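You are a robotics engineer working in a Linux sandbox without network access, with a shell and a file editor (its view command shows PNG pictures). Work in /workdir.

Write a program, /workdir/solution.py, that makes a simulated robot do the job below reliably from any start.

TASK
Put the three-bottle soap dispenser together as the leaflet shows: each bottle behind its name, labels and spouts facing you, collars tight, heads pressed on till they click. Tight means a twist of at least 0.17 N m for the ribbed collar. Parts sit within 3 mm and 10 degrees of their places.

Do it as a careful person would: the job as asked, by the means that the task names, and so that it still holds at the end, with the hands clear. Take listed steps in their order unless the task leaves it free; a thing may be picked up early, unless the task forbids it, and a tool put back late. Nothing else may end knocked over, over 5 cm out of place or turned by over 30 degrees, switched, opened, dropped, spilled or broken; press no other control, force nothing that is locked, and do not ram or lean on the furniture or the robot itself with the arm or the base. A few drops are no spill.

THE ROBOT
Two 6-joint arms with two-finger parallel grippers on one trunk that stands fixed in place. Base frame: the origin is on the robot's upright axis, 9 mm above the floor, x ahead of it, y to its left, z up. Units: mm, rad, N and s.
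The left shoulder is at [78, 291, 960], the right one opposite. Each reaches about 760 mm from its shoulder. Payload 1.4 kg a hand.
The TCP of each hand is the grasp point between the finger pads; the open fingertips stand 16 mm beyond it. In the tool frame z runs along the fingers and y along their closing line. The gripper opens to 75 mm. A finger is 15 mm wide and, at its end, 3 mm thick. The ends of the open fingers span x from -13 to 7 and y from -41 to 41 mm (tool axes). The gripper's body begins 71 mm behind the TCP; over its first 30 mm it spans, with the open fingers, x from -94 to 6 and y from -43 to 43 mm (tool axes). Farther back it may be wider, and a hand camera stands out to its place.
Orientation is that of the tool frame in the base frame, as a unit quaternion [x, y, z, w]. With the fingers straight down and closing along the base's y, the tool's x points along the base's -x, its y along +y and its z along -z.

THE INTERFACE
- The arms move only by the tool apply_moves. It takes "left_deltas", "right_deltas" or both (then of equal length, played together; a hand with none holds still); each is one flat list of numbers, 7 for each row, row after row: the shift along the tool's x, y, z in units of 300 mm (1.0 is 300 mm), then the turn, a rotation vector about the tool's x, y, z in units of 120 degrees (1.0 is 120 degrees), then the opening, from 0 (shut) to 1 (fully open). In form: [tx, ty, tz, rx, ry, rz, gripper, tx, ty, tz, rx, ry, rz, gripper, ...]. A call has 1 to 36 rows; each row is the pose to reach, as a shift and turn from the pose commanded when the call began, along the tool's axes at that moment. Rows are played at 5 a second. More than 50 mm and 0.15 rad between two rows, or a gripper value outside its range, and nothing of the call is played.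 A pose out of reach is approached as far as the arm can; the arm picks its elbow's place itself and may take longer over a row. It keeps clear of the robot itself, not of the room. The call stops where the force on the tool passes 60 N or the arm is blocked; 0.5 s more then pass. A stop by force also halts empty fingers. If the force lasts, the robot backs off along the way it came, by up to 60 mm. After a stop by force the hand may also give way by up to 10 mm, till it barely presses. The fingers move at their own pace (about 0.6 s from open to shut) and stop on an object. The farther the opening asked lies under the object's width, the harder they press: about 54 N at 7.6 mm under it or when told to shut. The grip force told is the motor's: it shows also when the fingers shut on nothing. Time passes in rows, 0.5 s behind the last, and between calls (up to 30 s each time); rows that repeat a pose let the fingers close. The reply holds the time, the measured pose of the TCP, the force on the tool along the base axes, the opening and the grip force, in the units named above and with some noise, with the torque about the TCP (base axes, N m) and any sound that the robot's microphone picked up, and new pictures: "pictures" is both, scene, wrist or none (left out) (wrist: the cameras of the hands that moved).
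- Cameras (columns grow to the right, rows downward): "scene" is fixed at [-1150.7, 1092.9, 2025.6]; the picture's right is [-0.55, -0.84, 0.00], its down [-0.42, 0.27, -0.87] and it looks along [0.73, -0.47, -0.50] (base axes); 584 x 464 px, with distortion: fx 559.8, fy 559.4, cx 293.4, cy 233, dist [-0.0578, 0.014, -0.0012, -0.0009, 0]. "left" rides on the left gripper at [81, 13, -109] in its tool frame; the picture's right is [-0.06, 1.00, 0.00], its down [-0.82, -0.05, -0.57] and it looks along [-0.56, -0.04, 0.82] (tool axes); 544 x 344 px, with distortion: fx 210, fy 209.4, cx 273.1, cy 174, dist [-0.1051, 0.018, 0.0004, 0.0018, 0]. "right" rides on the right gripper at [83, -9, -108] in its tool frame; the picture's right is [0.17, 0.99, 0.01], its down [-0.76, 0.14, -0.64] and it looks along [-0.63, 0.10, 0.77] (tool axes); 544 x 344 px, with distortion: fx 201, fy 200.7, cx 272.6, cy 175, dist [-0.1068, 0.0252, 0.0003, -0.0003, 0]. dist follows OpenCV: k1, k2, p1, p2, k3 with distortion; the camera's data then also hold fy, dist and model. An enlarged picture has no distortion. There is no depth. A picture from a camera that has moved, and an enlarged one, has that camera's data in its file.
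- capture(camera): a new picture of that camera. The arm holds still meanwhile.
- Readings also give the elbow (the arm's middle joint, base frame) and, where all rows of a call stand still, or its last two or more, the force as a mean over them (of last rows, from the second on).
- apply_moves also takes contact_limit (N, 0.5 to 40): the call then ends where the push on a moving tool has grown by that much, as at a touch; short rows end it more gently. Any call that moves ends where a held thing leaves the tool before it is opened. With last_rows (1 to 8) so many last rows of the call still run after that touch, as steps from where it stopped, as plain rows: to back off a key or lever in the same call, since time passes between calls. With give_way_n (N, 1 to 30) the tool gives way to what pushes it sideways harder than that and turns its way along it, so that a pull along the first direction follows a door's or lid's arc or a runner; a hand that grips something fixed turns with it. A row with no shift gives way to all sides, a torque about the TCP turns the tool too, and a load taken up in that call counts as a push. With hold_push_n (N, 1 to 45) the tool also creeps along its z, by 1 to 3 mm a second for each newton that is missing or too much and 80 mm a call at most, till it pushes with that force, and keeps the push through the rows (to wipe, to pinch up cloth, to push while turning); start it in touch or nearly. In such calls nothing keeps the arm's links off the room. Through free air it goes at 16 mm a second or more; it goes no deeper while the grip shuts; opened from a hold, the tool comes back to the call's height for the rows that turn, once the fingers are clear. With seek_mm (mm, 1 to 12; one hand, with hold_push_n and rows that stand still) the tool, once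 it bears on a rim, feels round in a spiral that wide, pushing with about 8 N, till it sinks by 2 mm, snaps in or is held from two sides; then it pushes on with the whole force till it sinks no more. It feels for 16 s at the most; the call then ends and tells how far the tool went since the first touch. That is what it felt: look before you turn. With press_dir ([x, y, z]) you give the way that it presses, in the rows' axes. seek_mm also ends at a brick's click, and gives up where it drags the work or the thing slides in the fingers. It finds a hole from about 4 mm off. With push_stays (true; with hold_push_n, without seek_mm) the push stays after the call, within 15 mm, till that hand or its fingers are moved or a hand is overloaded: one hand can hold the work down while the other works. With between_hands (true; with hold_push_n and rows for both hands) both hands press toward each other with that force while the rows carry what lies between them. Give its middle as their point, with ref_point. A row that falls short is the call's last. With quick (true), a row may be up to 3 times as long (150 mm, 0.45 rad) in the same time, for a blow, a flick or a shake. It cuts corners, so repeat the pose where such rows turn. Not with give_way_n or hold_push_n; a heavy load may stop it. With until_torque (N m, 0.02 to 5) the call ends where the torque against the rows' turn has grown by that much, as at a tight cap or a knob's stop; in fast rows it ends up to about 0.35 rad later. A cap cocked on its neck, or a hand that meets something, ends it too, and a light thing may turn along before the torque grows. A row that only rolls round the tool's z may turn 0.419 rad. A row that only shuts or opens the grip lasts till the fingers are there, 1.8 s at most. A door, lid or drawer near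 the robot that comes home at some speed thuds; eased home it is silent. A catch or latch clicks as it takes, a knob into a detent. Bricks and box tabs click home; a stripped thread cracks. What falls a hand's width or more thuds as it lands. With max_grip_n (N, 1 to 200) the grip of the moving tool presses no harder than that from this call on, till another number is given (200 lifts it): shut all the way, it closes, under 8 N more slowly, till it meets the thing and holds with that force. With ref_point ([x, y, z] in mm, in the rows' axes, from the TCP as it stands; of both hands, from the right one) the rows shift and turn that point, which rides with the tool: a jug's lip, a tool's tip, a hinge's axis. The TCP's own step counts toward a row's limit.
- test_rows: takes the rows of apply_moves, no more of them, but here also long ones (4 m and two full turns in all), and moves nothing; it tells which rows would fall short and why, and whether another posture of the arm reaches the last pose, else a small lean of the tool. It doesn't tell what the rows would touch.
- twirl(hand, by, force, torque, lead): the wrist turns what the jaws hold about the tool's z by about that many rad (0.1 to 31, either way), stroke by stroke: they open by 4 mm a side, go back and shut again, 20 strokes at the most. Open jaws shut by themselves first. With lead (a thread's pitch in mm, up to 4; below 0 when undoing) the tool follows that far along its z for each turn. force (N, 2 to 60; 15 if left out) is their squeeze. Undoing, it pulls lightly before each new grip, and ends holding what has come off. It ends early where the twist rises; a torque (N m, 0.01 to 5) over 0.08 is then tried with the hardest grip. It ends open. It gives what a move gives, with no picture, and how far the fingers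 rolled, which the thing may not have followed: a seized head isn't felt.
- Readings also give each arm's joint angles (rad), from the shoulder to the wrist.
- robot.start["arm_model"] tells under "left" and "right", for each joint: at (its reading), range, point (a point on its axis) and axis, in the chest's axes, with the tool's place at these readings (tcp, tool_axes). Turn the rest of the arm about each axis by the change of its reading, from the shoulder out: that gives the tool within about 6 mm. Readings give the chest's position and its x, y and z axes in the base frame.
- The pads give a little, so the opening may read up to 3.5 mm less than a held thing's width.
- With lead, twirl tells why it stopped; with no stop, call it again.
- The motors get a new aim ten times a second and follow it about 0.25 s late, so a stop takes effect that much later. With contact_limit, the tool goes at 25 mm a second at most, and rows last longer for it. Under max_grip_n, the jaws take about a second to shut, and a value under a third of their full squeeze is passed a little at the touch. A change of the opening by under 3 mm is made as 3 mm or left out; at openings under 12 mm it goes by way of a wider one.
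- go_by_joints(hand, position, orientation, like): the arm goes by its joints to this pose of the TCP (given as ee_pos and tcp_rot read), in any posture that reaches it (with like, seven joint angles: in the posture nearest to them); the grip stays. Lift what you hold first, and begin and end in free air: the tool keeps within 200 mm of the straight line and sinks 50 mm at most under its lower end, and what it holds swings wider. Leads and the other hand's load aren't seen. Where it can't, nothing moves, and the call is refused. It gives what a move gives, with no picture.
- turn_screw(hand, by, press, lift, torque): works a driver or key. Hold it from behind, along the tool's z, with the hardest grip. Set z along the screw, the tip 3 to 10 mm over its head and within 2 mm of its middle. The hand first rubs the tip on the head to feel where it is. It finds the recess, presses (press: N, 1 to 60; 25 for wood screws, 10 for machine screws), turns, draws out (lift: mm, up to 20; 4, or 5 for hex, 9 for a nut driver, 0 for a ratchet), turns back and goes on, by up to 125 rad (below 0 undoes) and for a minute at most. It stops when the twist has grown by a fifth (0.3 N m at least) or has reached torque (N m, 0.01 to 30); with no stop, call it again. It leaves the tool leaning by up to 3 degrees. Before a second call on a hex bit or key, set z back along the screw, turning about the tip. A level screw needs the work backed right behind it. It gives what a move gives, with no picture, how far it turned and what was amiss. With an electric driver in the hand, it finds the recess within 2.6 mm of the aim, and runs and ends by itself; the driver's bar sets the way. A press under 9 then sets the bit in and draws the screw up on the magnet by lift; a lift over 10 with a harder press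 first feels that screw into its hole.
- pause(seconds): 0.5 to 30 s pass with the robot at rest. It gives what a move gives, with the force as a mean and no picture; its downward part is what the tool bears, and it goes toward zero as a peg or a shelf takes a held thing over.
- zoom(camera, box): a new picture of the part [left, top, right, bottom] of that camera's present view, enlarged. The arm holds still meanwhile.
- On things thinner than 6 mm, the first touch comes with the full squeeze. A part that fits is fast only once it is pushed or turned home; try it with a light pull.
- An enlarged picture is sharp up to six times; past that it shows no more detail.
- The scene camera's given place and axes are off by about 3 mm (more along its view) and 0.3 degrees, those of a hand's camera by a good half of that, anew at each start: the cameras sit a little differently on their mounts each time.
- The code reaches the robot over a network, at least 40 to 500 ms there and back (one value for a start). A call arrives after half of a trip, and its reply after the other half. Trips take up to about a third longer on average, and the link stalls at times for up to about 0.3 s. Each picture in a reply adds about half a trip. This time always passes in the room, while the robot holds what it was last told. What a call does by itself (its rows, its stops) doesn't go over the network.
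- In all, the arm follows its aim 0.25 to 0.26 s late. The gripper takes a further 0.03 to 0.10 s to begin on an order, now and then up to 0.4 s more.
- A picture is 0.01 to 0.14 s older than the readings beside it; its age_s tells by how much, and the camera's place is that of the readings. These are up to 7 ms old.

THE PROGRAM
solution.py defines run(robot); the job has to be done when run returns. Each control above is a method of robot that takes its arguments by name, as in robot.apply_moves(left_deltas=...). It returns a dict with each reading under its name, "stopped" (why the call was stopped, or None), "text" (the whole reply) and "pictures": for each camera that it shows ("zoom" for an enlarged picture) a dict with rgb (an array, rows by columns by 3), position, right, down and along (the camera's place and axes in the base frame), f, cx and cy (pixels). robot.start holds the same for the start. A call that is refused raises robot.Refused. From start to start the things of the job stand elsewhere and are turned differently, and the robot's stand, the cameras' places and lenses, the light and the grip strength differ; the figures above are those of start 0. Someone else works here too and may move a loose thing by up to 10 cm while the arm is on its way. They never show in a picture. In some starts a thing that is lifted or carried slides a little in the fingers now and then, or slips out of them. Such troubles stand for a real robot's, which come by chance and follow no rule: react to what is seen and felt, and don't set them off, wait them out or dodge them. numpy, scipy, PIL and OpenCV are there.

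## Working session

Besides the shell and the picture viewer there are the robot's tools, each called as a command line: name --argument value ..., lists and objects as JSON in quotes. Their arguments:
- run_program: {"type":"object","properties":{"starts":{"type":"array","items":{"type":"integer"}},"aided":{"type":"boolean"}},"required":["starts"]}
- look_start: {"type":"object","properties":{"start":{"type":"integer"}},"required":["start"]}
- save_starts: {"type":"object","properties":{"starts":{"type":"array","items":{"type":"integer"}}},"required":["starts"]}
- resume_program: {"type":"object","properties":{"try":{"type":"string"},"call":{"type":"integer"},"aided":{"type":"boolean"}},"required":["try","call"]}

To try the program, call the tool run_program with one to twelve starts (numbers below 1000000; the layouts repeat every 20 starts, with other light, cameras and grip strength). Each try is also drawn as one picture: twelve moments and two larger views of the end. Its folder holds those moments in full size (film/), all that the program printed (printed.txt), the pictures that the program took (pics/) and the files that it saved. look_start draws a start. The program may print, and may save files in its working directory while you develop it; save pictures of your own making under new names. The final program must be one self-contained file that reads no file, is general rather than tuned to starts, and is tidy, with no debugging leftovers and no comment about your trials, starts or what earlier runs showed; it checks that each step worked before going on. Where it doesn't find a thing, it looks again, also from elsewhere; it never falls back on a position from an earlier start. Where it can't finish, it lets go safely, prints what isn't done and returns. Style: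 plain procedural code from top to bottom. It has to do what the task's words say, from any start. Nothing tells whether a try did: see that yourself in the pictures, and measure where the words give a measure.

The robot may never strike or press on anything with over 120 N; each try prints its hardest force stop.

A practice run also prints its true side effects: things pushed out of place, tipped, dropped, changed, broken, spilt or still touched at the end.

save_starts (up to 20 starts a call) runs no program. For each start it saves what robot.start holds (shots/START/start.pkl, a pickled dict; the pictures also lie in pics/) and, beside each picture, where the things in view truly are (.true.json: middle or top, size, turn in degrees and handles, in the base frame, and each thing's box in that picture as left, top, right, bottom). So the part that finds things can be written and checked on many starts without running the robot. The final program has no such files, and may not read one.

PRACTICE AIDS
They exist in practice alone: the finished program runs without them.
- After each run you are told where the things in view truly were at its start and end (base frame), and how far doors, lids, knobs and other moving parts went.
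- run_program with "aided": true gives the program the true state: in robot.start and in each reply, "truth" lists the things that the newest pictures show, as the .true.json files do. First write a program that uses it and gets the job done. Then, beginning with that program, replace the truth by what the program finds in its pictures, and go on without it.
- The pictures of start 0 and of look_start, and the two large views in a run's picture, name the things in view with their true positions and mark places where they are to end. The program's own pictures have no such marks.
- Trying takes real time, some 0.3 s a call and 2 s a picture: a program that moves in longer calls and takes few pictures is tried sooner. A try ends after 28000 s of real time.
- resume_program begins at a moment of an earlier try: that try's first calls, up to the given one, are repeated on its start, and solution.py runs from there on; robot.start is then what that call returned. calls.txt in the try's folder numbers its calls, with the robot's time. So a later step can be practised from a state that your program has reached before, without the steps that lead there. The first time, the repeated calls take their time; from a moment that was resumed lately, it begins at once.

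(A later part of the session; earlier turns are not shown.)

```bash
cd /workdir && cat dev/plan.py dev/move.py
```

```text
# The point of the finger pads that meets a part, and what else there is to keep clear of.
PAD = np.array([-1.0, 0.0, 8.5])
TABLE = [box(-2000, 2000, -2000, 2000, -500, 0), box(-500, 500, 200, 500, 0, 290), box(-900, -490, -100, 500, 0, 80)]
TRUNK = [box(-300, 140, -410, 410, 810, 910), box(-300, 70, -110, 110, 0, 1700)]
JOINT_MARGIN = np.array([0.1, 0.1, 0.3, 0.05, 0.15, 0.08])
LEANS = np.arange(-0.5, 1.65, 0.1)

# Ways to take each kind of part: the point held, the heading, the width there, the opening before, and whether
# the part can be mounted so. Each is repeated round the part's axis so many times. LIFT frees a part from its seat.
HOLDS = {
    "bottle": (36, [((0, 0, 113), 0, 23, 46, True)]),
    "plate": (2, [((x, 0, 5), 0, 40, 58, True) for x in (-34, 34)] + [((x, 0, z), np.pi / 2, 46, 63, False) for x in (-34, 34) for z in (7, 10.5)]),
    "stem": (36, [((0, 0, 119), 0, 13.4, 36, True)]),
    "collar": (36, [((0, 0, 11.5), 0, 34, 50, True)]),
    "head": (36, [((0, 0, 16), 0, 26, 44, True)]),
}
LIFT = {"bottle": 60, "plate": 45, "stem": 125, "collar": 60, "head": 45}
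BEST_LEAN = {"bottle": 0.2, "plate": 0.3, "stem": 0.5, "collar": 0.35, "head": 0.25}


def hand_balls(hand, width):
    """Balls (x, y, z, radius) that cover the hand, in the tool's frame and the kit's units."""
    blade = [(14, 1.6, (4, -5)), (7, 2.2, (3.5, -3, -10.5)), (-1, 2.9, (3, -6, -16)), (-10, 3.6, (2, -10, -22)),
             (-22, 6, (0, -14, -29)), (-37, 9, (-3, -20, -42)), (-55, 13, (-7, -34, -62))]
    balls = [(x, side * (width / 2 + r), z, r) for z, r, xs in blade for x in xs for side in (-1, 1)]
    balls += [(x, y, -88, 18) for x in (-10, -44, -78) for y in (-32, 0, 32)]
    balls += [(-44, 0, -125, 38), (-44, 0, -170, 42), (20, 0, -135, 18), (55, 0, -135, 18), (*apply(ARMS[hand]["mount"], (0, 0, -22)), 24)]
    return np.array(balls) / scale()


def part_balls(kind, T):
    """Small balls on a grid through a part."""
    grids = [np.meshgrid(*[np.linspace(a, b, int((b - a) / 16) + 2) for a, b in zip(shape["low"] + 2, shape["high"] - 2)])
             for shape in SHAPES[kind] if shape["kind"] != "hole"]
    points = apply(T, np.vstack([np.stack(grid, -1).reshape(-1, 3) for grid in grids]))
    return np.c_[points, np.full(len(points), 2.0)]


def obstacles(skip=None):
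    trunk = [dict(shape, low=shape["low"] / scale(), high=shape["high"] / scale()) for shape in TRUNK]
    return [(TABLE, EYE), (trunk, to_kit(EYE))] + standing(skip)[1:]


def gaps(tools, balls, things):
    """For each tool pose and each ball, the room left to the nearest of the things."""
    points = balls[:, :3] @ np.swapaxes(tools[..., :3, :3], -1, -2) + tools[..., None, :3, 3]
    least = np.full(points.shape[:-1], np.inf)
    for shapes, T in things:
        local = apply(inv(T), points)
        for shape in shapes:
            if shape["kind"] != "hole":
                offset, half = np.abs(local - (shape["low"] + shape["high"]) / 2), (shape["high"] - shape["low"]) / 2
                x, y, z = np.moveaxis(np.maximum(offset - half, 0), -1, 0)
                flat = np.hypot(x, y) if shape["kind"] == "box" else np.maximum(np.hypot(offset[..., 0], offset[..., 1]) - half[1], 0)
                least = np.minimum(least, np.hypot(flat, z))
    return least - balls[:, 3]


def strain(hand, tools):
    """How awkward tool poses are for an arm: infinite where it can't take them."""
    q = joints_for(hand, tools)
    room = np.minimum(q - LOW, HIGH - q) - JOINT_MARGIN
    cost = ([0, 0.5, 3, 1, 1, 1] * np.exp(-np.maximum(room, 0) / [0.2, 0.2, 0.3, 0.15, 0.3, 0.2])).sum(-1)
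    return np.where((room > 0).all(-1), cost + 0.3 * q[..., 4] ** 2 + 0.15 * q[..., 5] ** 2, np.inf)


def crowding(hand, tools, opening, things):
    """What it costs that the hand comes near things: infinite where it would touch."""
    balls = hand_balls(hand, opening * scale())
    room = (gaps(tools, balls, things) - np.clip((10 - balls[:, 2]) / 12, 0.3, 4)) / np.clip(-balls[:, 2] / 10, 2, 8)
    return np.where(room.min(-1) > 0, 2 * np.exp(-np.maximum(room.min(-1), 0)), np.inf)


def holds(kind):
    """All ways to hold a part: the tool's poses in its frame, by turn and by way, and for each way its data."""
    count, ways = HOLDS[kind]
    ways = [{"tool": pose(facing(heading, lean), point) @ pose(p=-PAD / scale()), "lean": lean, "width": width, "opening": opening, "mounts": mounts}
            for point, heading, width, opening, mounts in ways for lean in LEANS]
    turns = np.array([pose(rot(2, 2 * np.pi * k / count)) for k in range(count)])
    return turns[:, None] @ np.array([way["tool"] for way in ways]), ways


def hold_costs(hand, thing, T):
    """The cost of each way to hold a part at this pose, and to come to it from above."""
    tools, ways = holds(thing["kind"])
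    tools = T @ tools
    costs = np.maximum(strain(hand, tools), 0.5 * strain(hand, raised(tools, LIFT[thing["kind"]])))
    for opening in {way["opening"] for way in ways}:
        chosen = np.isfinite(costs) & [way["opening"] == opening for way in ways]
        costs[chosen] += np.max([crowding(hand, raised(tools[chosen], rise), opening, obstacles(thing)) for rise in (0, 20, 45)], 0)
    return costs + [(way["lean"] - BEST_LEAN[thing["kind"]]) ** 2 for way in ways]


def by_turn(first, second):
    """Costs of taking a part at one pose and leaving it at another, for each turn about its axis on the way."""
    return np.array([first + np.roll(second, -k, 0) for k in range(len(first))])


def resting_places(thing):
    """Where a part can be put down to be taken anew."""
    if thing["kind"] == "plate":
        return [pose(p=(x, 0, NECK_Z)) for x in (-PITCH / 2, PITCH / 2)]
    if thing["kind"] == "stem":
        return []
    places = np.array([pose(p=(x, y, 0)) for x in range(-300, 301, 60) for y in (-115, -40)])
    return list(places[gaps(places, np.array([[0, 0, 10, 50.0]]), standing(thing)[1:])[:, 0] > 0])


def plan_move(thing, goal):
    """The next move that brings a part to its goal, or to a resting place from which it gets there better."""
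    kind = thing["kind"]
    tools, ways = holds(kind)
    count = len(tools)
    own = np.array([crowding("left", tools[:, k], way["width"] + 6, [(SHAPES[kind], EYE)]) for k, way in enumerate(ways)]).T
    own = np.where(np.isfinite(own) | [not way["mounts"] and way["lean"] < 0.85 for way in ways], 0, np.inf)
    fits = np.where((np.arange(count) == 0) | (kind not in ("bottle", "head")), 0, np.inf)
    take = {hand: hold_costs(hand, thing, thing["T"]) + own for hand in ARMS}
    give = {hand: 2 * hold_costs(hand, thing, goal) + own + [0 if way["mounts"] else np.inf for way in ways] for hand in ARMS}
    plans = [(by_turn(take[hand], give[hand]) + fits[:, None, None], hand, goal) for hand in ARMS]
    if min(plan[0].min() for plan in plans) > REGRIP_COST:
        for place in resting_places(thing):
            rest = {hand: hold_costs(hand, thing, place) for hand in ARMS}
            onward = np.min([by_turn(give[hand], rest[hand]).min((1, 2)) for hand in ARMS], 0)
            onward = by_turn(fits, onward).min(1) + REGRIP_COST * (1 + thing.get("rests", 0))
            plans += [(by_turn(take[hand], rest[hand]) + onward[:, None, None], hand, place) for hand in ARMS]
    costs, hand, place = min(plans, key=lambda plan: plan[0].min())
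    turn, heading, way = np.unravel_index(costs.argmin(), costs.shape)
    return dict(ways[way], cost=costs.min(), hand=hand, tool=tools[heading, way], last=place is goal, to=place @ pose(rot(2, 2 * np.pi * turn / count)))


REGRIP_COST = 1.5


# How far each joint trails its command through friction, and how stiff it is (N mm per rad).
FRICTION = np.array([0.003, 0.014, 0.010, 0.010, 0.007, 0.008])
STIFFNESS = np.array([80e3, 75e3, 80e3, 10e3, 10e3, 10e3])


class Failed(Exception):
    """A step that has not worked."""


def call(name, **arguments):
    reply = getattr(STATE["robot"], name)(**arguments)
    if "left_ee_pos" in reply:
        take_readings(reply)
    return reply


def divide(hand, path, pace):
    """Cuts a path of joint angles into rows."""
    rows = []
    for a, b in zip(path, path[1:]):
        rates = np.array([jacobian(hand, q) @ (b - a) for q in np.linspace(a, b, 3)])
        count = np.ceil(max(np.linalg.norm(rates[:, :3], axis=1).max() / pace, np.linalg.norm(rates[:, 3:], axis=1).max() / 0.135, 1))
        rows += list(np.linspace(a, b, int(count) + 1)[1:])
    return rows


def play(hand, path, opening=None, pace=45.0, **options):
    """Commands the arm through a path of joint angles and gives the last reply."""
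    arm = ARMS[hand]
    if opening is not None:
        arm["opening"] = min(opening * scale() / 75, 1.0)
    rows = divide(hand, [arm["aim"], *path], pace)
    for begin in range(0, len(rows), 36):
        deltas, origin = [], inv(fk(hand, arm["aim"]))
        for q in rows[begin:begin + 36]:
            step = between(EYE, origin @ fk(hand, q))
            deltas += [*step[:3] / 300, *step[3:] / np.radians(120), arm["opening"]]
        reply = call("apply_moves", **{hand + "_deltas": [float(value) for value in deltas]}, **options)
        if reply["stopped"]:
            arm.update(aim=arm["q"], doubt=1.0)
            raise Failed(reply["stopped"])
        arm["aim"] = q
    return reply


def straight(hand, T, pace=10.0, start=None):
    """Joint angles along a straight way to a pose, each a little ahead so as to make up for friction."""
    start = hand_pose(hand) if start is None else start
    way = between(start, T)
    count = int(max(np.linalg.norm(way[:3]) / pace, np.linalg.norm(way[3:]) / 0.1)) + 1
    path = joints_for(hand, np.array([shifted(start, way * k / count) for k in range(count + 1)]))
    return list(np.clip(path[1:], LOW + 0.02, HIGH - 0.02) + FRICTION * np.tanh(np.diff(path, axis=0) / 0.0005))


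def quiver(q):
    """A fading tremor about some joint angles, after which friction leaves the joints right at them."""
    return [q + FRICTION * [1, 1, -1, 1, 1, 1] * size * (-1) ** k for k, size in enumerate(np.linspace(3, 1, 8))] + [q]


def settle(hand, T, path=None, **options):
    """Brings the tool to rest at a pose in free air, and learns how far its command is off."""
    arm, q = ARMS[hand], joints_for(hand, T)
    play(hand, (straight(hand, T) if path is None else path) + quiver(q), **options)
    arm["aim"] = q + arm["doubt"] * (arm["q"] - q)
    arm["doubt"] = max(arm["doubt"] / (1 + arm["doubt"]), 0.25)


def arm_shapes(hand, q, radius):
    T, points, _ = chain(hand, q)
    ends = [*points[1:5], T[:3, 3]]
    return [([rod(radius, -radius / 2, np.linalg.norm(b - a) / scale() + radius / 2)], to_kit(pose(Rotation.align_vectors(b - a, [0, 0, 1])[0].as_matrix(), a)))
            for a, b in zip(ends, ends[1:])]


def other(hand):
    return "left" if hand == "right" else "right"


def travel(hand, T, **options):
    """Takes the tool to a pose: straight up as far as needed, across, and straight down."""
    arm = ARMS[hand]
    balls = np.vstack([hand_balls(hand, arm["width"])] + [part_balls(thing["kind"], thing["grip"]) for thing in THINGS if thing.get("hand") == hand])
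    things = obstacles() + arm_shapes(other(hand), ARMS[other(hand)]["q"], 70)
    ways = []
    for height in range(0, 381, 30):
        ends = [raised(end, max(height - end[2, 3], 0)) for end in (hand_pose(hand), T)]
        across = list(np.clip(joints_for(hand, np.array(ends)), LOW + 0.02, HIGH - 0.02))
        room = gaps(np.array([hand_pose(hand, q) for q in across[:1] + divide(hand, across, 15)]), balls, things).min()
        ways.append((room, ends, across))
        if room > 22:
            break
    _, ends, across = max(ways, key=lambda way: way[0])
    settle(hand, T, straight(hand, ends[0], 30) + across + straight(hand, T, 25, ends[1]), **options)


def viewpoint(hand, point, distances, busy=(), penalty=lambda eyes: 0):
    """A free pose from which the hand's camera sees a point, clear of the other arm at the given joint angles."""
    eye, sight = ARMS[hand]["mount"][:3, 3] / scale(), np.array([-np.sin(0.4), 0, np.cos(0.4)])
    tools = np.array([pose(facing(heading, lean), point) @ pose(p=-eye - distance * sight)
                      for heading in np.radians(np.arange(0, 360, 7.5)) for lean in np.arange(-0.3, 1.0, 0.1) for distance in distances])
    costs = strain(hand, tools) + penalty(tools[:, :3, :3] @ eye + tools[:, :3, 3] - point)
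    things = obstacles() + [link for q in (ARMS[other(hand)]["q"], *busy) for link in arm_shapes(other(hand), q, 110)]
    able = np.isfinite(costs)
    costs[able] += np.maximum(40 - gaps(tools[able], hand_balls(hand, 75), things).min(-1), 0)
    return tools[costs.argmin()]


def bearing(hand, q, point, force):
    """How much farther to command the joints so that a point that rides with the tool pushes with this force."""
    point = apply(fk(hand, q), apply(inv(hand_pose(hand, q)), point) * scale())
    return jacobian(hand, q, point)[:3].T @ rot(2, STATE["theta"][3]) @ force / STIFFNESS
```

```bash
cd /workdir && cat dev/see.py dev/harness.py dev/e0.py dev/e1.py
```

```text
def enlarge(view, points):
    """An enlarged picture of the part of a view that holds these points."""
    size = np.array(view["rgb"].shape[1::-1], float)
    pixels = np.clip(project(view, points), 0, size)
    half = size * np.clip((np.ptp(pixels, axis=0) / size).max() + 0.06, 1 / 6, 0.7) / 2
    middle = np.clip((pixels.min(0) + pixels.max(0)) / 2, half, size - half)
    reply = call("zoom", camera=view["camera"], box=[int(value) for value in (*(middle - half), *(middle + half))])
    return make_view(reply["pictures"]["zoom"], view["camera"], view["T"])


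def look(hand, *places):
    """A wide view from a hand and an enlarged one of each set of points, with the camera's pose measured."""
    arm = ARMS[hand]
    views = [make_view(call("capture", camera=hand)["pictures"][hand], hand, hand_pose(hand, mount=arm["mount"]))]
    views += [enlarge(views[0], points) for points in places]
    arm["placed"] = locate_hand(hand, views)
    return views


def where(thing):
    return hand_pose(thing["hand"]) @ thing["grip"] if thing.get("hand") else thing["T"]


def part_jobs(thing, views, poses):
    others = standing(thing) + in_hands(thing)
    return [{"view": view, "shapes": SHAPES[thing["kind"]], "others": others, "slack": 0.15, "poses": lambda x, view=view: (view["T"], poses(x))}
            for view in views]


def nudged(T, frame, x):
    """A pose shifted and turned along the axes of a frame."""
    return frame @ shifted(EYE, x) @ inv(frame) @ T


def colour(view, points, others):
    """The logarithm of the usual colour at those of the points that are in sight, or None."""
    seen = in_sight(view, points, others)
    return np.log(np.median(sample(view["rgb"], project(view, points[seen])), 0) + 5.0) if seen.sum() > 3 else None


def tint(view, thing, T):
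    """A part's colour against the mat's: brightness, red over green, and blue over green."""
    mat = colour(view, np.array([(x, y, 0.0) for x in range(-420, 421, 20) for y in range(-150, 151, 20)]), standing())
    own = colour(view, apply(T, CORE[thing["kind"]]), standing(thing))
    if mat is None or own is None:
        return None
    red, green, blue = own - mat
    return np.array([green, red - green, blue - green])


def strangeness(view, thing, T):
    """How far a part's colour is from any that its kind has, in standard deviations."""
    seen = tint(view, thing, T)
    return 2.0 if seen is None else min(np.linalg.norm((seen - mean) / sigma) for mean, sigma in TINTS[thing["kind"]])


def edge_maps(view, reach):
    """For eight directions, how much each pixel is near an edge that faces that way and no other."""
    dx, dy = (cv2.Sobel(view["tone"], -1, k, 1 - k) / 8 for k in (1, 0))
    slopes = np.array([np.linalg.norm(np.cos(a) * dx + np.sin(a) * dy, axis=2) for a in np.arange(8, dtype=np.float32) * np.pi / 8])
    slopes = np.maximum(slopes - 1.5 * np.roll(slopes, 4, 0), 0) ** 2
    size = 2 * max(int(round(reach)), 1) + 1
    maps = np.array([cv2.blur(cv2.dilate(slope / (slope + 6.0), np.ones((size, size), np.uint8)), (3, 3)) for slope in slopes])
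    return maps - 0.5 * np.roll(maps, 4, 0)


def search(view, thing, rest, middle, reach):
    """The poses at which a view shows most of a part's edges. It lies as in rest, but shifted and turned."""
    kind, others, step = thing["kind"], standing(thing) + in_hands(thing), SEARCH_STEP[thing["kind"]]
    radius = np.linalg.norm(part_balls(kind, rest)[:, :2], axis=1).max()
    period = TURN_ALIKE[kind] if abs(rest[2, 2]) > 0.99 else 2 * np.pi
    yaws = spread(0, period, 2.2 * step / radius)
    offsets = np.array([(x, y, 0) for x in spread(-45, 45, step) for y in spread(-45, 45, step)])
    maps = edge_maps(view, 0.5 * step * view["f"] / np.linalg.norm(view["T"][:3, 3] - [*middle, 0]))
    limit = np.array(view["mask"].shape[::-1]) - 1
    peaks = []
    for x in spread(middle[0] - reach[0], middle[0] + reach[0], 80):
        for y in spread(middle[1] - reach[1], middle[1] + reach[1], 80):
            places = offsets + [x, y, 0]
            places = places[in_sight(view, places + apply(rest, np.mean(CORE[kind], 0)) * [0, 0, 1], others if kind != "stem" else ())]
            for yaw in yaws if len(places) else ():
                T = pose(rot(2, yaw), (x, y, 0)) @ rest
                eye = apply(inv(T), view["T"][:3, 3])
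                edges = [np.concatenate(column) for column in zip(*[shape_edges(shape, eye, 2.5 * step) for shape in SHAPES[kind]])]
                edges = [column[~hidden([(SHAPES[kind], EYE)], eye, edges[0])] for column in edges]
                across = edge_pixels(view, inv(view["T"]) @ T, edges)[1]
                facings = np.round(np.arctan2(across[:, 1], across[:, 0]) * 8 / np.pi).astype(int) % 8
                pixels = project(view, places[:, None] + apply(T, edges[0]) - [x, y, 0]).round().astype(int)
                column, row = np.moveaxis(np.clip(pixels, 0, limit), -1, 0)
                scores = np.where((pixels >= 0).all(-1) & (pixels <= limit).all(-1) & (view["mask"][row, column] == 0), maps[facings, row, column], 0.2).mean(1)
                peaks += [(scores[k], pose(rot(2, yaw), places[k]) @ rest) for k in strongest(scores, places, 25, 3)]
    if not peaks:
        return []
    scores, poses = map(np.array, zip(*peaks))
    return [poses[k] for k in strongest(scores, poses[:, :3, 3], 2.5 * step, 12) if scores[k] > 0.2]


def strongest(scores, places, apart, count):
    """The numbers of the best scores whose places lie so far apart."""
    chosen = []
    while len(chosen) < count and scores.max() > -np.inf:
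        chosen.append(scores.argmax())
        scores = np.where(np.linalg.norm(places - places[chosen[-1]], axis=1) < apart, -np.inf, scores)
    return chosen


def match(thing, views, T, doubt):
    """Fits a resting part near a pose to the views. Gives its pose and how well it fits, from 0 to 1."""
    kind, upright = thing["kind"], abs(T[2, 2]) > 0.9
    sway = 0.05 if kind == "stem" and upright else 1e-4
    sigma = [doubt, doubt, 0.1, sway, sway, 1e-4 if upright and not TURN_ALIKE[kind] else doubt / 25]
    frame = pose(p=apply(T, np.mean(CORE[kind], 0)))
    pixels = doubt * views[-1]["f"] / np.linalg.norm(views[-1]["T"][:3, 3] - frame[:3, 3])
    x, _, found = fit(part_jobs(thing, views, lambda x: nudged(T, frame, x)), sigma, [reach for reach in (16, 8, 4) if reach < 2.5 * pixels] + [3, 2])
    T = nudged(T, frame, x)
    return T, found[:, 0].sum() / (found[:, 1].sum() + 6.0) - 0.08 * max(strangeness(views[0], thing, T) - 2, 0)


CORE = {
    "bottle": [(x, y, z) for x in (-18, 18) for y in (-18, 18) for z in range(8, 100, 12)],
    "plate": [(x, y, 5) for x in range(-100, 101, 20) for y in (-16, 16)],
    "stem": [(0, 0, z) for z in range(75, 136, 3)],
    "collar": [(12 * np.cos(a), 12 * np.sin(a), 16) for a in np.arange(12) * np.pi / 6],
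    "head": [(7 * np.cos(a), 7 * np.sin(a), z) for a in np.arange(6) * np.pi / 3 for z in (4, 16)],
}
TINTS = {
    "bottle": [((-0.2, -0.1, -0.22), (0.4, 0.07, 0.1)), ((0.4, 0.13, -0.05), (0.3, 0.06, 0.08)), ((-0.4, 0.45, -0.45), (0.4, 0.1, 0.22))],
    "plate": [((0.35, -0.12, 0.2), (0.25, 0.07, 0.06))],
    "stem": [((0.2, 0.14, -0.05), (0.45, 0.07, 0.09))],
    "collar": [((0.55, 0.08, 0.05), (0.25, 0.05, 0.05))],
    "head": [((-0.6, 0.12, 0), (0.4, 0.06, 0.07))],
}
SEARCH_STEP = {"bottle": 5.0, "plate": 6.0, "stem": 3.0, "collar": 3.0, "head": 3.5}
TURN_ALIKE = {"bottle": np.pi / 2, "plate": np.pi, "stem": 0.0, "collar": 0.0, "head": 2 * np.pi}


import pickle, time, base64, zlib
np.set_printoptions(precision=2, suppress=True, linewidth=220)
class Logged:
    offline = False
    def __init__(self, robot):
        self.r = robot; self.Refused = robot.Refused; self.start = robot.start; self.n = 0
        self.f = open('log.pkl', 'wb'); self.put('start', {}, robot.start); self.last = robot.start; self.truth = robot.start.get('truth'); self.t = 0
    def put(self, name, kw, r):
        r = dict(r); r['pictures'] = {c: dict(p, rgb=cv2.imencode('.png', p['rgb'])[1].tobytes()) for c, p in r['pictures'].items()}
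        pickle.dump((name, kw, r), self.f); self.f.flush()
    def __getattr__(self, name):
        def f(**kw):
            r = getattr(self.r, name)(**kw); self.n += 1; self.put(name, kw, r); self.last = r
            if r.get('truth'): self.truth = r['truth']
            self.t = r.get('time_s', self.t)
            extra = [l for l in r['text'].split('\n') if not l.startswith(('left', 'right', 'chest', 'time_s', 'stops so far'))]
            if extra and name not in ('zoom', 'capture'): note('TEXT', name, extra)
            return r
        return f
def note(*a):
    r = STATE.get('robot')
    print(f'[{r.n} {r.t:.0f}s]', *a, file=open('notes.txt', 'a') if not r.offline else None)
def checkpoint(tag):
    r = STATE['robot']; note('CHECKPOINT', tag)
    if not r.offline: pickle.dump(({k: v for k, v in STATE.items() if k not in ('robot',)}, {h: {k: v for k, v in a.items() if k != 'views'} for h, a in ARMS.items()}, THINGS), open(f'cp_{r.n}.pkl', 'wb'))
def restore(robot):
    s, a, t = pickle.loads(zlib.decompress(base64.b64decode(CHECKPOINT)))
    STATE.update(s, robot=robot); ARMS.update(a); THINGS[:] = t
def p6(T): return np.r_[T[:3, 3], np.degrees(logm(T[:3, :3]))]
def true_parts(tr):
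    out = []
    if 'K' not in STATE:
        B = [t for t in tr if t['name'] == 'dispenser holder']
        STATE['K'] = pose(rot(2, np.radians(B[0]['yaw'])), B[0]['centre'][:2] + [B[0]['foot_top_z'][0]]) if B else to_base(EYE)
    K = STATE['K']
    for t in tr:
        for n, c in (('bottle', (0, 0, 61)), ('plate', (0, 0, 3)), ('collar', (0, 0, 8)), ('head', (0, -10.5, 10.5)), ('stem', (0, 0, 68.75))):
            if n in t['name'] and ('square' in t['name'] or n != 'bottle'):
                T = pose(K[:3, :3].T @ rot(2, np.radians(t['yaw'])), apply(inv(K), t['centre']) / scale()) @ pose(p=-np.array(c))
                out.append(dict(kind=n, T=T, name=t['name'], tilt=t['tilt']))
    return out
def tell(kind):
    for t in true_parts(STATE['robot'].truth):
        if t['kind'] == kind and abs(t['T'][0, 3]) < 130: note('   true', t['name'], p6(t['T'])[[0, 1, 2, 5]], t['tilt'])


def begin(robot):
    STATE.clear(); THINGS.clear(); STATE["robot"] = robot
    ARMS.update(left={}, right={}); take_readings(robot.start)
    scene = make_view(robot.start["pictures"]["scene"], "scene")
    find_kit(scene, camera_pose(scene), (4, 0.006)); STATE["scene"] = scene["T"]
    for hand, arm in ARMS.items():
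        arm.update(aim=arm["q"], doubt=1.0, opening=1.0)
        pic = robot.start["pictures"][hand]
        zooms = []
        for side in (-1, 1):
            u = to_pixels(pic, apply(inv(camera_pose(pic)) @ arm["read"], (-5, side * 40, 0)))
            u = np.clip(u, [91, 58], [453, 286])
            zooms.append(call("zoom", camera=hand, box=[int(u[0] - 90), int(u[1] - 57), int(u[0] + 90), int(u[1] + 57)])["pictures"]["zoom"])
        calibrate_mount(hand, [pic] + zooms)
        note(hand, locate_hand(hand, [make_view(pic, hand)]))
    def add():
        for t in true_parts(robot.truth):
            t["T"][2, 3] = {"plate": 12, "stem": 5}.get(t["kind"], 0)
            if all(np.linalg.norm(t["T"][:3, 3] - o["T"][:3, 3]) > 5 for o in THINGS): THINGS.append(t)
    add()
    for hand, x in (("right", 280), ("left", -250)):
        travel(hand, viewpoint(hand, np.array([x, 0, 50]), (330, 400), penalty=lambda e: -3 * unit(e)[:, 2]))
        look(hand); add(); note(hand, ARMS[hand]["placed"], p6(hand_pose(hand)))
    note(len(THINGS))

def corners(kind, T):
    return part_balls(kind, T)[:, :3]

def watch(hand, point, busy, heading):
    side = np.array([-np.sin(heading), np.cos(heading), 0])
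    travel(hand, viewpoint(hand, point, (280, 350, 420, 500, 600, 700), busy, lambda e: np.linalg.norm(e, axis=1) / 200 - 1.5 * np.abs(unit(e) @ side) + 2 * (unit(e)[:, 2] - 0.5) ** 2 + 8 * np.maximum(unit(e)[:, 1] + 0.5, 0)))

def take(thing, plan):
    hand, kind = plan["hand"], thing["kind"]
    travel(hand, raised(thing["T"] @ plan["tool"], 45), opening=plan["opening"])
    for k in range(2):
        views = look(hand, corners(kind, thing["T"]))
        T, found = refine(thing, views, [5, 5, .05, 1e-3, 1e-3, .1 if kind in ("bottle", "head", "plate") else 1e-4], [16, 8, 4, 2] if k == 0 else [8, 4, 2])
        note('refine', ARMS[hand]["placed"], p6(inv(thing["T"]) @ T), found.tolist())
        thing["T"] = T
        miss = between(hand_pose(hand), T @ plan["tool"]); note('miss', miss * [1, 1, 1, 57, 57, 57])
        if np.linalg.norm(miss[:3]) > 1.5: settle(hand, T @ plan["tool"])
    play(hand, [ARMS[hand]["aim"]] * 4, opening=0, max_grip_n=200)
    grip = inv(hand_pose(hand)) @ thing["T"]
    thing.update(hand=hand, grip=grip)
    note('closed', ARMS[hand]["width"] / scale(), STATE["robot"].last[hand + "_finger_force"], p6(grip @ plan["tool"]))

def pad_frame(thing):
    T, tool = where(thing), hand_pose(thing["hand"])
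    y = tool[:3, 1]; x = unit(np.cross(y, T[:3, 2]))
    return pose(np.array([x, y, np.cross(x, y)]).T, apply(tool, PAD / scale()))

def measure(thing, points, sigma=(2, 1, 2, .02, .05, .04)):
    hand = thing["hand"]
    own = look(hand, points); far = look(other(hand), points)
    for name, views in (('own', own), ('far', far), ('both', own + far)):
        T, found = refine(thing, views, sigma, [10, 5, 3, 2], frame=pad_frame(thing))
        note('  ', name, p6(T), found.tolist())
    note('   was', p6(where(thing)), ARMS[hand]["placed"], ARMS[other(hand)]["placed"]); tell(thing["kind"])
    thing["grip"] = inv(hand_pose(hand)) @ T

def fetch(thing, goal, hover):
    while True:
        plan = plan_move(thing, goal); hand = plan["hand"]
        note('PLAN', thing["name"], hand, plan["cost"], plan["lean"], plan["last"], p6(plan["to"]))
        tool = plan["to"] @ plan["tool"]
        watch(other(hand), plan["to"][:3, 3] + [0, 0, 50], [joints_for(hand, raised(T @ plan["tool"], z)) for T in (thing["T"], plan["to"]) for z in (0, 130)], np.arctan2(-tool[0, 1], tool[1, 1]))
        take(thing, plan)
        play(hand, straight(hand, raised(hand_pose(hand), LIFT[thing["kind"]]), 10))
        travel(hand, raised(plan["to"], hover if plan["last"] else 20) @ inv(thing["grip"]))
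        measure(thing, corners(thing["kind"], where(thing)))
        if plan["last"]: return plan
        settle(hand, raised(plan["to"], 3) @ inv(thing["grip"]))
        play(hand, straight(hand, raised(plan["to"], -2) @ inv(thing["grip"]), 2))
        let_go(thing, plan); thing["T"] = plan["to"]; thing["rests"] = thing.get("rests", 0) + 1

def let_go(thing, plan):
    hand = thing["hand"]; thing.update(T=where(thing), hand=None)
    play(hand, [ARMS[hand]["q"]] * 2); play(hand, [ARMS[hand]["aim"]] * 3, opening=plan["opening"] - 6)
    play(hand, straight(hand, raised(hand_pose(hand), 45), 10))



def begin(robot):
    STATE.clear(); THINGS.clear(); STATE["robot"] = robot
    ARMS.update(left={}, right={}); take_readings(robot.start)
    scene = make_view(robot.start["pictures"]["scene"], "scene")
    find_kit(scene, camera_pose(scene), (4, 0.006)); STATE["scene"] = scene["T"]
    for hand, arm in ARMS.items():
        arm.update(aim=arm["q"], doubt=1.0, opening=1.0)
        pic = robot.start["pictures"][hand]
        zooms = []
        for side in (-1, 1):
            u = to_pixels(pic, apply(inv(camera_pose(pic)) @ arm["read"], (-5, side * 40, 0)))
            u = np.clip(u, [91, 58], [453, 286])
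            zooms.append(call("zoom", camera=hand, box=[int(u[0] - 90), int(u[1] - 57), int(u[0] + 90), int(u[1] + 57)])["pictures"]["zoom"])
        calibrate_mount(hand, [pic] + zooms)
        note(hand, locate_hand(hand, [make_view(pic, hand)]))
    def add():
        for t in true_parts(robot.truth):
            t["T"][2, 3] = {"plate": 12, "stem": 5}.get(t["kind"], 0)
            if all(np.linalg.norm(t["T"][:3, 3] - o["T"][:3, 3]) > 5 for o in THINGS): THINGS.append(t)
    add()
    for hand, x in (("right", 280), ("left", -250)):
        travel(hand, viewpoint(hand, np.array([x, 0, 50]), (330, 400), penalty=lambda e: -3 * unit(e)[:, 2]))
        look(hand); add(); note(hand, ARMS[hand]["placed"], p6(hand_pose(hand)))
    note(len(THINGS))

def corners(kind, T):
    return part_balls(kind, T)[:, :3]

def watch(hand, point, busy, heading):
    side = np.array([-np.sin(heading), np.cos(heading), 0])
    travel(hand, viewpoint(hand, point, (280, 350, 420, 500, 600, 700), busy, lambda e: np.linalg.norm(e, axis=1) / 200 - 1.5 * np.abs(unit(e) @ side) + 2 * (unit(e)[:, 2] - 0.5) ** 2))

def take(thing, plan):
    hand, kind = plan["hand"], thing["kind"]
    travel(hand, raised(thing["T"] @ plan["tool"], 45), opening=plan["opening"])
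    for k in range(2):
        views = look(hand, corners(kind, thing["T"]))
        T, found = refine(thing, views, [5, 5, .05, 1e-3, 1e-3, .1 if kind in ("bottle", "head", "plate") else 1e-4], [16, 8, 4, 2] if k == 0 else [8, 4, 2])
        note('refine', ARMS[hand]["placed"], p6(inv(thing["T"]) @ T), found.tolist())
        thing["T"] = T
        miss = between(hand_pose(hand), T @ plan["tool"]); note('miss', miss * [1, 1, 1, 57, 57, 57])
        if np.linalg.norm(miss[:3]) > 1.5: settle(hand, T @ plan["tool"])
    play(hand, [ARMS[hand]["aim"]] * 4, opening=0, max_grip_n=200)
    grip = inv(hand_pose(hand)) @ thing["T"]
    thing.update(hand=hand, grip=grip)
    note('closed', ARMS[hand]["width"] / scale(), STATE["robot"].last[hand + "_finger_force"], p6(grip @ plan["tool"]))

def pad_frame(thing):
    T, tool = where(thing), hand_pose(thing["hand"])
    y = tool[:3, 1]; x = unit(np.cross(y, T[:3, 2]))
    return pose(np.array([x, y, np.cross(x, y)]).T, apply(tool, PAD / scale()))

def measure(thing, points, sigma=(2, 1, 2, .02, .05, .04)):
    hand = thing["hand"]
    own = look(hand, points); far = look(other(hand), points)
    for name, views in (('own', own), ('far', far), ('both', own + far)):
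        T, found = refine(thing, views, sigma, [10, 5, 3, 2], frame=pad_frame(thing))
        note('  ', name, p6(T), found.tolist())
    note('   was', p6(where(thing)), ARMS[hand]["placed"], ARMS[other(hand)]["placed"]); tell(thing["kind"])
    thing["grip"] = inv(hand_pose(hand)) @ T

def fetch(thing, goal, hover):
    while True:
        plan = plan_move(thing, goal); hand = plan["hand"]
        note('PLAN', thing["name"], hand, plan["cost"], plan["lean"], plan["last"], p6(plan["to"]))
        tool = plan["to"] @ plan["tool"]
        watch(other(hand), plan["to"][:3, 3] + [0, 0, 50], [joints_for(hand, raised(T @ plan["tool"], z)) for T in (thing["T"], plan["to"]) for z in (0, 130)], np.arctan2(-tool[0, 1], tool[1, 1]))
        take(thing, plan)
        play(hand, straight(hand, raised(hand_pose(hand), LIFT[thing["kind"]]), 10))
        travel(hand, raised(plan["to"], hover if plan["last"] else 20) @ inv(thing["grip"]))
        measure(thing, corners(thing["kind"], where(thing)))
        if plan["last"]: return plan
        settle(hand, raised(plan["to"], 3) @ inv(thing["grip"]))
        play(hand, straight(hand, raised(plan["to"], -2) @ inv(thing["grip"]), 2))
        let_go(thing, plan); thing["T"] = plan["to"]; thing["rests"] = thing.get("rests", 0) + 1

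def let_go(thing, plan):
    hand = thing["hand"]; thing.update(T=where(thing), hand=None)
    play(hand, [ARMS[hand]["q"]] * 2); play(hand, [ARMS[hand]["aim"]] * 3, opening=plan["opening"] - 6)
    play(hand, straight(hand, raised(hand_pose(hand), 45), 10))

def run(robot):
    robot = Logged(robot); begin(robot)
    for name, x in (("body", 68), ("cond", 0), ("sham", -68)):
        thing = [t for t in THINGS if name in t["name"]][0]
        goal = pose(p=(x, 0, FLOOR_Z))
        plan = fetch(thing, goal, 34 + 15); hand = plan["hand"]
        settle(hand, raised(goal, 34 + 4) @ inv(thing["grip"]))
        measure(thing, apply(goal, [(a, b, z) for a in (-35, 35) for b in (-35, 35) for z in (25, 80)]))
        checkpoint('over pocket')
        for k in range(4):
            settle(hand, raised(goal, 34 + 3) @ inv(thing["grip"])); note('hover', p6(where(thing)))
            play(hand, straight(hand, raised(goal, 34 - 8) @ inv(thing["grip"]), 2)); note('down', p6(where(thing)), ARMS[hand]["force"])
            q = joints_for(hand, raised(goal, 34 - 8) @ inv(thing["grip"]))
            play(hand, quiver(q)); note('quiver', p6(where(thing)), ARMS[hand]["force"])
            if where(thing)[2, 3] < 42: break
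            measure(thing, apply(goal, [(a, b, z) for a in (-35, 35) for b in (-35, 35) for z in (25, 80)]))
        else: return
        play(hand, straight(hand, raised(goal, -3) @ inv(thing["grip"]), 4)); note('down', p6(where(thing)), ARMS[hand]["force"])
        play(hand, quiver(joints_for(hand, raised(goal, -3) @ inv(thing["grip"])))); note('quiver', p6(where(thing)), ARMS[hand]["force"])
        let_go(thing, plan); thing["T"] = goal; look(hand); tell("bottle")
        checkpoint('placed')
```

```bash
cd /workdir && cat dev/e2.py dev/e3.py dev/all.py dev/replay.py dev/build.py dev/collect.py; ls runs; ls runs/011_start0
```

```text
def wiggle(thing, T, radius, turn, count=18, phase=0):
    hand = thing["hand"]; k = np.arange(count)
    Ts = [shifted(T, np.array([radius * np.cos(a), radius * np.sin(a), 0, 0, 0, turn * np.sin(1.6 * a)])) @ inv(thing["grip"]) for a in phase + k * 0.7]
    qs = joints_for(hand, np.array(Ts)) + FRICTION * [1, 1, -1, 1, 1, 1] * 2.5 * (-1.0) ** k[:, None]
    return list(qs) + quiver(joints_for(hand, T @ inv(thing["grip"])))[2:]

def run(robot):
    robot = Logged(robot); restore(robot)
    thing = [t for t in THINGS if t["kind"] == "plate"][0]
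    goal = pose(p=(0, 0, SHOULDER_Z))
    plan = fetch(thing, goal, 22 + 12); hand = plan["hand"]; goal = plan["to"]
    checkpoint('over necks')
    for k in range(4):
        settle(hand, raised(goal, 22 + 3) @ inv(thing["grip"])); note('hover', p6(where(thing)))
        play(hand, straight(hand, raised(goal, 12) @ inv(thing["grip"]), 2)); note('down', p6(where(thing)), ARMS[hand]["force"])
        for i in range(3):
            play(hand, wiggle(thing, raised(goal, 10), 1.0 + i, 0.01 * (1 + i), 12, i * 2)); note('wiggle', p6(where(thing)), ARMS[hand]["force"])
            if where(thing)[2, 3] < 126: break
        measure(thing, corners("plate", where(thing)))
        if where(thing)[2, 3] < 126: break
    play(hand, straight(hand, raised(goal, -2) @ inv(thing["grip"]), 3)); note('down', p6(where(thing)), ARMS[hand]["force"])
    play(hand, quiver(joints_for(hand, raised(goal, -2) @ inv(thing["grip"])))); note('quiver', p6(where(thing)), ARMS[hand]["force"])
    let_go(thing, plan); thing["T"] = goal; look(hand); tell("plate")
    checkpoint('placed')
    thing = min([t for t in THINGS if t["kind"] == "stem"], key=lambda t: t["T"][0, 3])
    goal = pose(p=(-68, 0, 30))
    plan = fetch(thing, goal, 105 + 15); hand = plan["hand"]; goal = plan["to"]
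    settle(hand, raised(goal, 105 + 5) @ inv(thing["grip"])); note('hover', p6(where(thing)))
    measure(thing, corners("stem", where(thing)))
    settle(hand, raised(goal, 105 + 5) @ inv(thing["grip"])); note('hover', p6(where(thing)))
    for z in (90, 42, 20, -3):
        play(hand, straight(hand, raised(goal, z) @ inv(thing["grip"]), 5)); note('down', p6(where(thing)), ARMS[hand]["force"])
        play(hand, quiver(joints_for(hand, raised(goal, z) @ inv(thing["grip"])))); note('quiver', p6(where(thing)), ARMS[hand]["force"])
    let_go(thing, plan); thing["T"] = goal; look(hand); tell("stem")
    checkpoint('placed')

def wiggle(thing, T, radius, turn, force, count=12, phase=0):
    hand = thing["hand"]; k = np.arange(count)
    Ts = [shifted(T, np.array([radius * np.cos(a), radius * np.sin(a), 0, 0, 0, turn * np.sin(1.6 * a)])) @ inv(thing["grip"]) for a in phase + k * 0.7]
    q = joints_for(hand, T @ inv(thing["grip"]))
    qs = joints_for(hand, np.array(Ts)) + FRICTION * [1, 1, -1, 1, 1, 1] * 2.5 * (-1.0) ** k[:, None]
    return list(np.array(list(qs) + quiver(q)[2:]) + bearing(hand, q, T[:3, 3], np.array([0, 0, -force])))

def report(hand, kinds):
    r = STATE["robot"]; last = r.last
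    note('ft', last.get(hand + '_ft_force'), last.get(hand + '_ft_torque'), last.get(hand + '_gripper_width'), last.get(hand + '_finger_force'), 'dq', (ARMS[hand]["aim"] - ARMS[hand]["q"]) * 1000)
    call("capture", camera=hand)
    for k in kinds: tell(k)
    note('   ', [(t['centre'], t['yaw']) for t in r.truth if t['name'] in ('dispenser holder', 'square shampoo bottle')])

def run(robot):
    robot = Logged(robot); restore(robot)
    thing = min([t for t in THINGS if t["kind"] == "collar"], key=lambda t: t["T"][0, 3])
    goal = pose(p=(-68, 0, 124))
    plan = fetch(thing, goal, 44 + 10); hand = plan["hand"]; goal = plan["to"]; arm = ARMS[hand]
    checkpoint('over stem')
    settle(hand, raised(goal, 44 + 3) @ inv(thing["grip"])); note('hover', p6(where(thing)))
    for z in (30, 20, 10, 0):
        play(hand, straight(hand, raised(goal, z) @ inv(thing["grip"]), 3)); note('down', z, p6(where(thing)), arm["force"])
        play(hand, wiggle(thing, raised(goal, where(thing)[2, 3] - goal[2, 3]), 1.5, 0, 2.5)); note('wiggle', p6(where(thing)), arm["force"])
    measure(thing, corners("collar", where(thing)))
    checkpoint('on neck')
    tools, ways = holds("collar"); w = int(np.argmin([abs(way["lean"] - plan["lean"]) for way in ways]))
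    seat = pose(p=(-68, 0, where(thing)[2, 3]))
    costs = hold_costs(hand, thing, seat); note(costs[:, w])
    ok = np.flatnonzero(costs[:, w] < 3); ok = np.where(ok > 27, ok - 36, ok)
    lo, hi = np.radians(10 * ok.min()), np.radians(10 * ok.max())
    T = hand_pose(hand); a = np.arctan2(-T[0, 1], T[1, 1]); note('range', np.degrees([lo, a, hi]))
    def arc(a, b, force):
        qs = joints_for(hand, np.array([seat @ pose(rot(2, x)) @ ways[w]["tool"] for x in np.linspace(a, b, int(abs(b - a) / 0.11) + 2)]))
        return [q + FRICTION * np.tanh(d / 0.002) + bearing(hand, q, seat[:3, 3], np.array([0, 0, -force])) for q, d in zip(qs[1:], np.diff(qs, axis=0))], qs[-1]
    thing.update(T=where(thing), hand=None)
    for k, grip in enumerate([8] * 9 + [12, 16, 22]):
        play(hand, [arm["aim"]] * 3, opening=0, max_grip_n=grip)
        path, end = arc(a, lo, 2.5); play(hand, path); note('STROKE', k, grip, np.degrees(a - lo), p6(hand_pose(hand) @ inv(ways[w]["tool"]))); report(hand, ["collar"])
        seat[2, 3] = [t for t in true_parts(robot.truth) if t["kind"] == "collar" and t["T"][0, 3] < 100][0]["T"][2, 3] - 1
        play(hand, [end] * 2); play(hand, [end] * 2, opening=46)
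        path, end = arc(lo, hi, 0); a = hi
        play(hand, path + quiver(end)[2:]); note('back', p6(hand_pose(hand) @ inv(ways[w]["tool"])))
    checkpoint('twisted')
import sys,pickle,time,glob; sys.path.insert(0,'/workdir/dev')
from mont import mont
import truth as TR
for _m in ['kin','cam','edges','kit','track','plan','move','see']: exec(compile(open(f'/workdir/dev/{_m}.py').read(),f'/workdir/dev/{_m}.py','exec'))
np.set_printoptions(precision=2,suppress=True,linewidth=200)
import replay as RP
def draw(v,things=None,**k): return RP.draw(globals(),v,things,**k)
def true_things(tr,K,s):
    out=[]
    for t in tr:
        for n,c in (('bottle',(0,0,61)),('plate',(0,0,3)),('collar',(0,0,8)),('head',(0,-10.5,10.5)),('stem',(0,0,68.75))):
            if t['name'].endswith(n) and t['name'].split()[0] in('square','neck','ribbed','pump'):
                T=pose(K[:3,:3].T@rot(2,np.radians(t['yaw'])),apply(inv(K),t['centre'])/s)@pose(p=-np.array(c))
                z={'plate':12,'stem':5}.get(n,0)
                if abs(T[2,3]-z)<3: T[2,3]=z
                out.append(dict(kind=n,T=T,name=t['name']))
    return out
def toned(v): return dict(v,tone=cv2.GaussianBlur(16*np.sqrt(v['rgb'].astype(np.float32)+10),(0,0),.6))
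import pickle,sys,cv2,numpy as np
sys.path.insert(0,'/workdir/dev')
from mont import mont
class Stop(BaseException): pass
def entries(run):
    f=open(f'/workdir/runs/{run}/log.pkl','rb'); out=[]
    while True:
        try: out.append(pickle.load(f))
        except Exception: return out
def dec(r): return dict(r,pictures={c:dict(p,rgb=cv2.imdecode(np.frombuffer(p['rgb'],np.uint8),1)) for c,p in r['pictures'].items()})
class Fake:
    offline=True
    class Refused(Exception): pass
    def __init__(s,run,until=10**9): s.L=entries(run); s.n=0; s.t=0; s.start=dec(s.L[0][2]); s.until=until; s.truth=s.start.get('truth')
    def __getattr__(s,name):
        def f(**kw):
            if s.n>=min(s.until,len(s.L)-1): raise Stop()
            s.n+=1; nm,k,r=s.L[s.n]
            if nm!=name: print('DIVERGED at',s.n,nm,name); raise Stop()
            s.t=r.get('time_s',s.t); s.truth=r.get('truth') or s.truth; s.last=dec(r); return s.last
        return f
def replay(run,until=10**9,src=None,quiet=True,patch=None):
    g={}; fn=src or f'/workdir/runs/{run}/solution.py'; exec(compile(open(fn).read(),fn,'exec'),g); g['Logged']=lambda r:r
    if quiet: g['note']=lambda *a:None
    if patch: patch(g)
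    try: g['run'](Fake(run,until))
    except Stop as e:
        tb=e.__traceback__; g['frames']={}
        while tb: g['frames'][tb.tb_frame.f_code.co_name]=tb.tb_frame.f_locals; tb=tb.tb_next
    return g
def draw(g,v,things=None,k=1,col=(255,0,255),im=None):
    things=g['standing']()+g['in_hands']() if things is None else things
    im=cv2.resize(v['rgb'],None,fx=k,fy=k,interpolation=cv2.INTER_CUBIC) if im is None else im
    for i,(sh,T) in enumerate(things):
        e=g['model_edges'](v,sh,T,things[:i]+things[i+1:],5*np.linalg.norm(v['T'][:3,3]-T[:3,3])/v['f'])
        for u in (g['project'](v,g['apply'](T,e[0]))+.5)*k: im[int(u[1]),int(u[0])]=col
    return im
if __name__=='__main__':
    L=entries(sys.argv[1]); ims=[]
    for a in sys.argv[2:]:
        lo,hi=(a.split('-')*2)[:2]
        for i in range(int(lo),min(int(hi)+1,len(L))):
            for c,p in dec(L[i][2])['pictures'].items():
                im=p['rgb'].copy(); cv2.putText(im,f"{i} {L[i][1].get('camera',c)}",(3,14),0,.5,(255,255,0),1); ims.append(im)
    mont(ims,'/workdir/tmp/a.png',3 if len(ims)>4 else 2,1.0 if len(ims)<=9 else .7)
import sys,base64,zlib,re
mods=['kin','cam','edges','kit','track','plan','move']+sys.argv[1].split(',')
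src=''.join(open(f'/workdir/dev/{m}.py').read() for m in mods)
if len(sys.argv)>2: src+='\nCHECKPOINT=%r\n'%base64.b64encode(zlib.compress(open(sys.argv[2],'rb').read()))
open('/workdir/solution.py','w').write(src); compile(src,'s','exec')
import sys,copy; sys.path.insert(0,'/workdir/dev')
from replay import *
for run in sys.argv[1:]:
    out=[]
    def patch(g):
        old=g['look']
        def look(hand,*a,**k):
            v=old(hand,*a,**k)
            r=g['STATE']['robot']
            moves=sum(1 for e in r.L[:r.n+1] if e[0]=='apply_moves')
            out.append(dict(run=run,n=r.n,moves=moves,hand=hand,views=[{k:x for k,x in u.items() if k!='tone'} for u in v],placed=g['ARMS'][hand].get('placed'),
               things=[dict(kind=t['kind'],T=g['where'](t).copy(),hand=t.get('hand')) for t in g['THINGS']],tools={h:g['hand_pose'](h) for h in g['ARMS']},widths={h:g['ARMS'][h]['width'] for h in g['ARMS']},scale=g['scale'](),q=g['ARMS'][hand]['q'],truth=g['true_parts'](r.truth) if r.truth else None))
            return v
        g['look']=look
    replay(run,patch=patch); pickle.dump(out,open(f'/workdir/tmp/looks_{run}.pkl','wb')); print(run,len(out))
002_start1
003_start1
004_start2
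005_start18
005_start2
005_start5
006_start18
007_start18
008_start18
009_start0
009_start17
009_start8
010_start0
011_start0
calls.txt
cp_100.pkl
cp_15.pkl
cp_28.pkl
film
film.png
log.pkl
notes.txt
pics
printed.txt
solution.py
```

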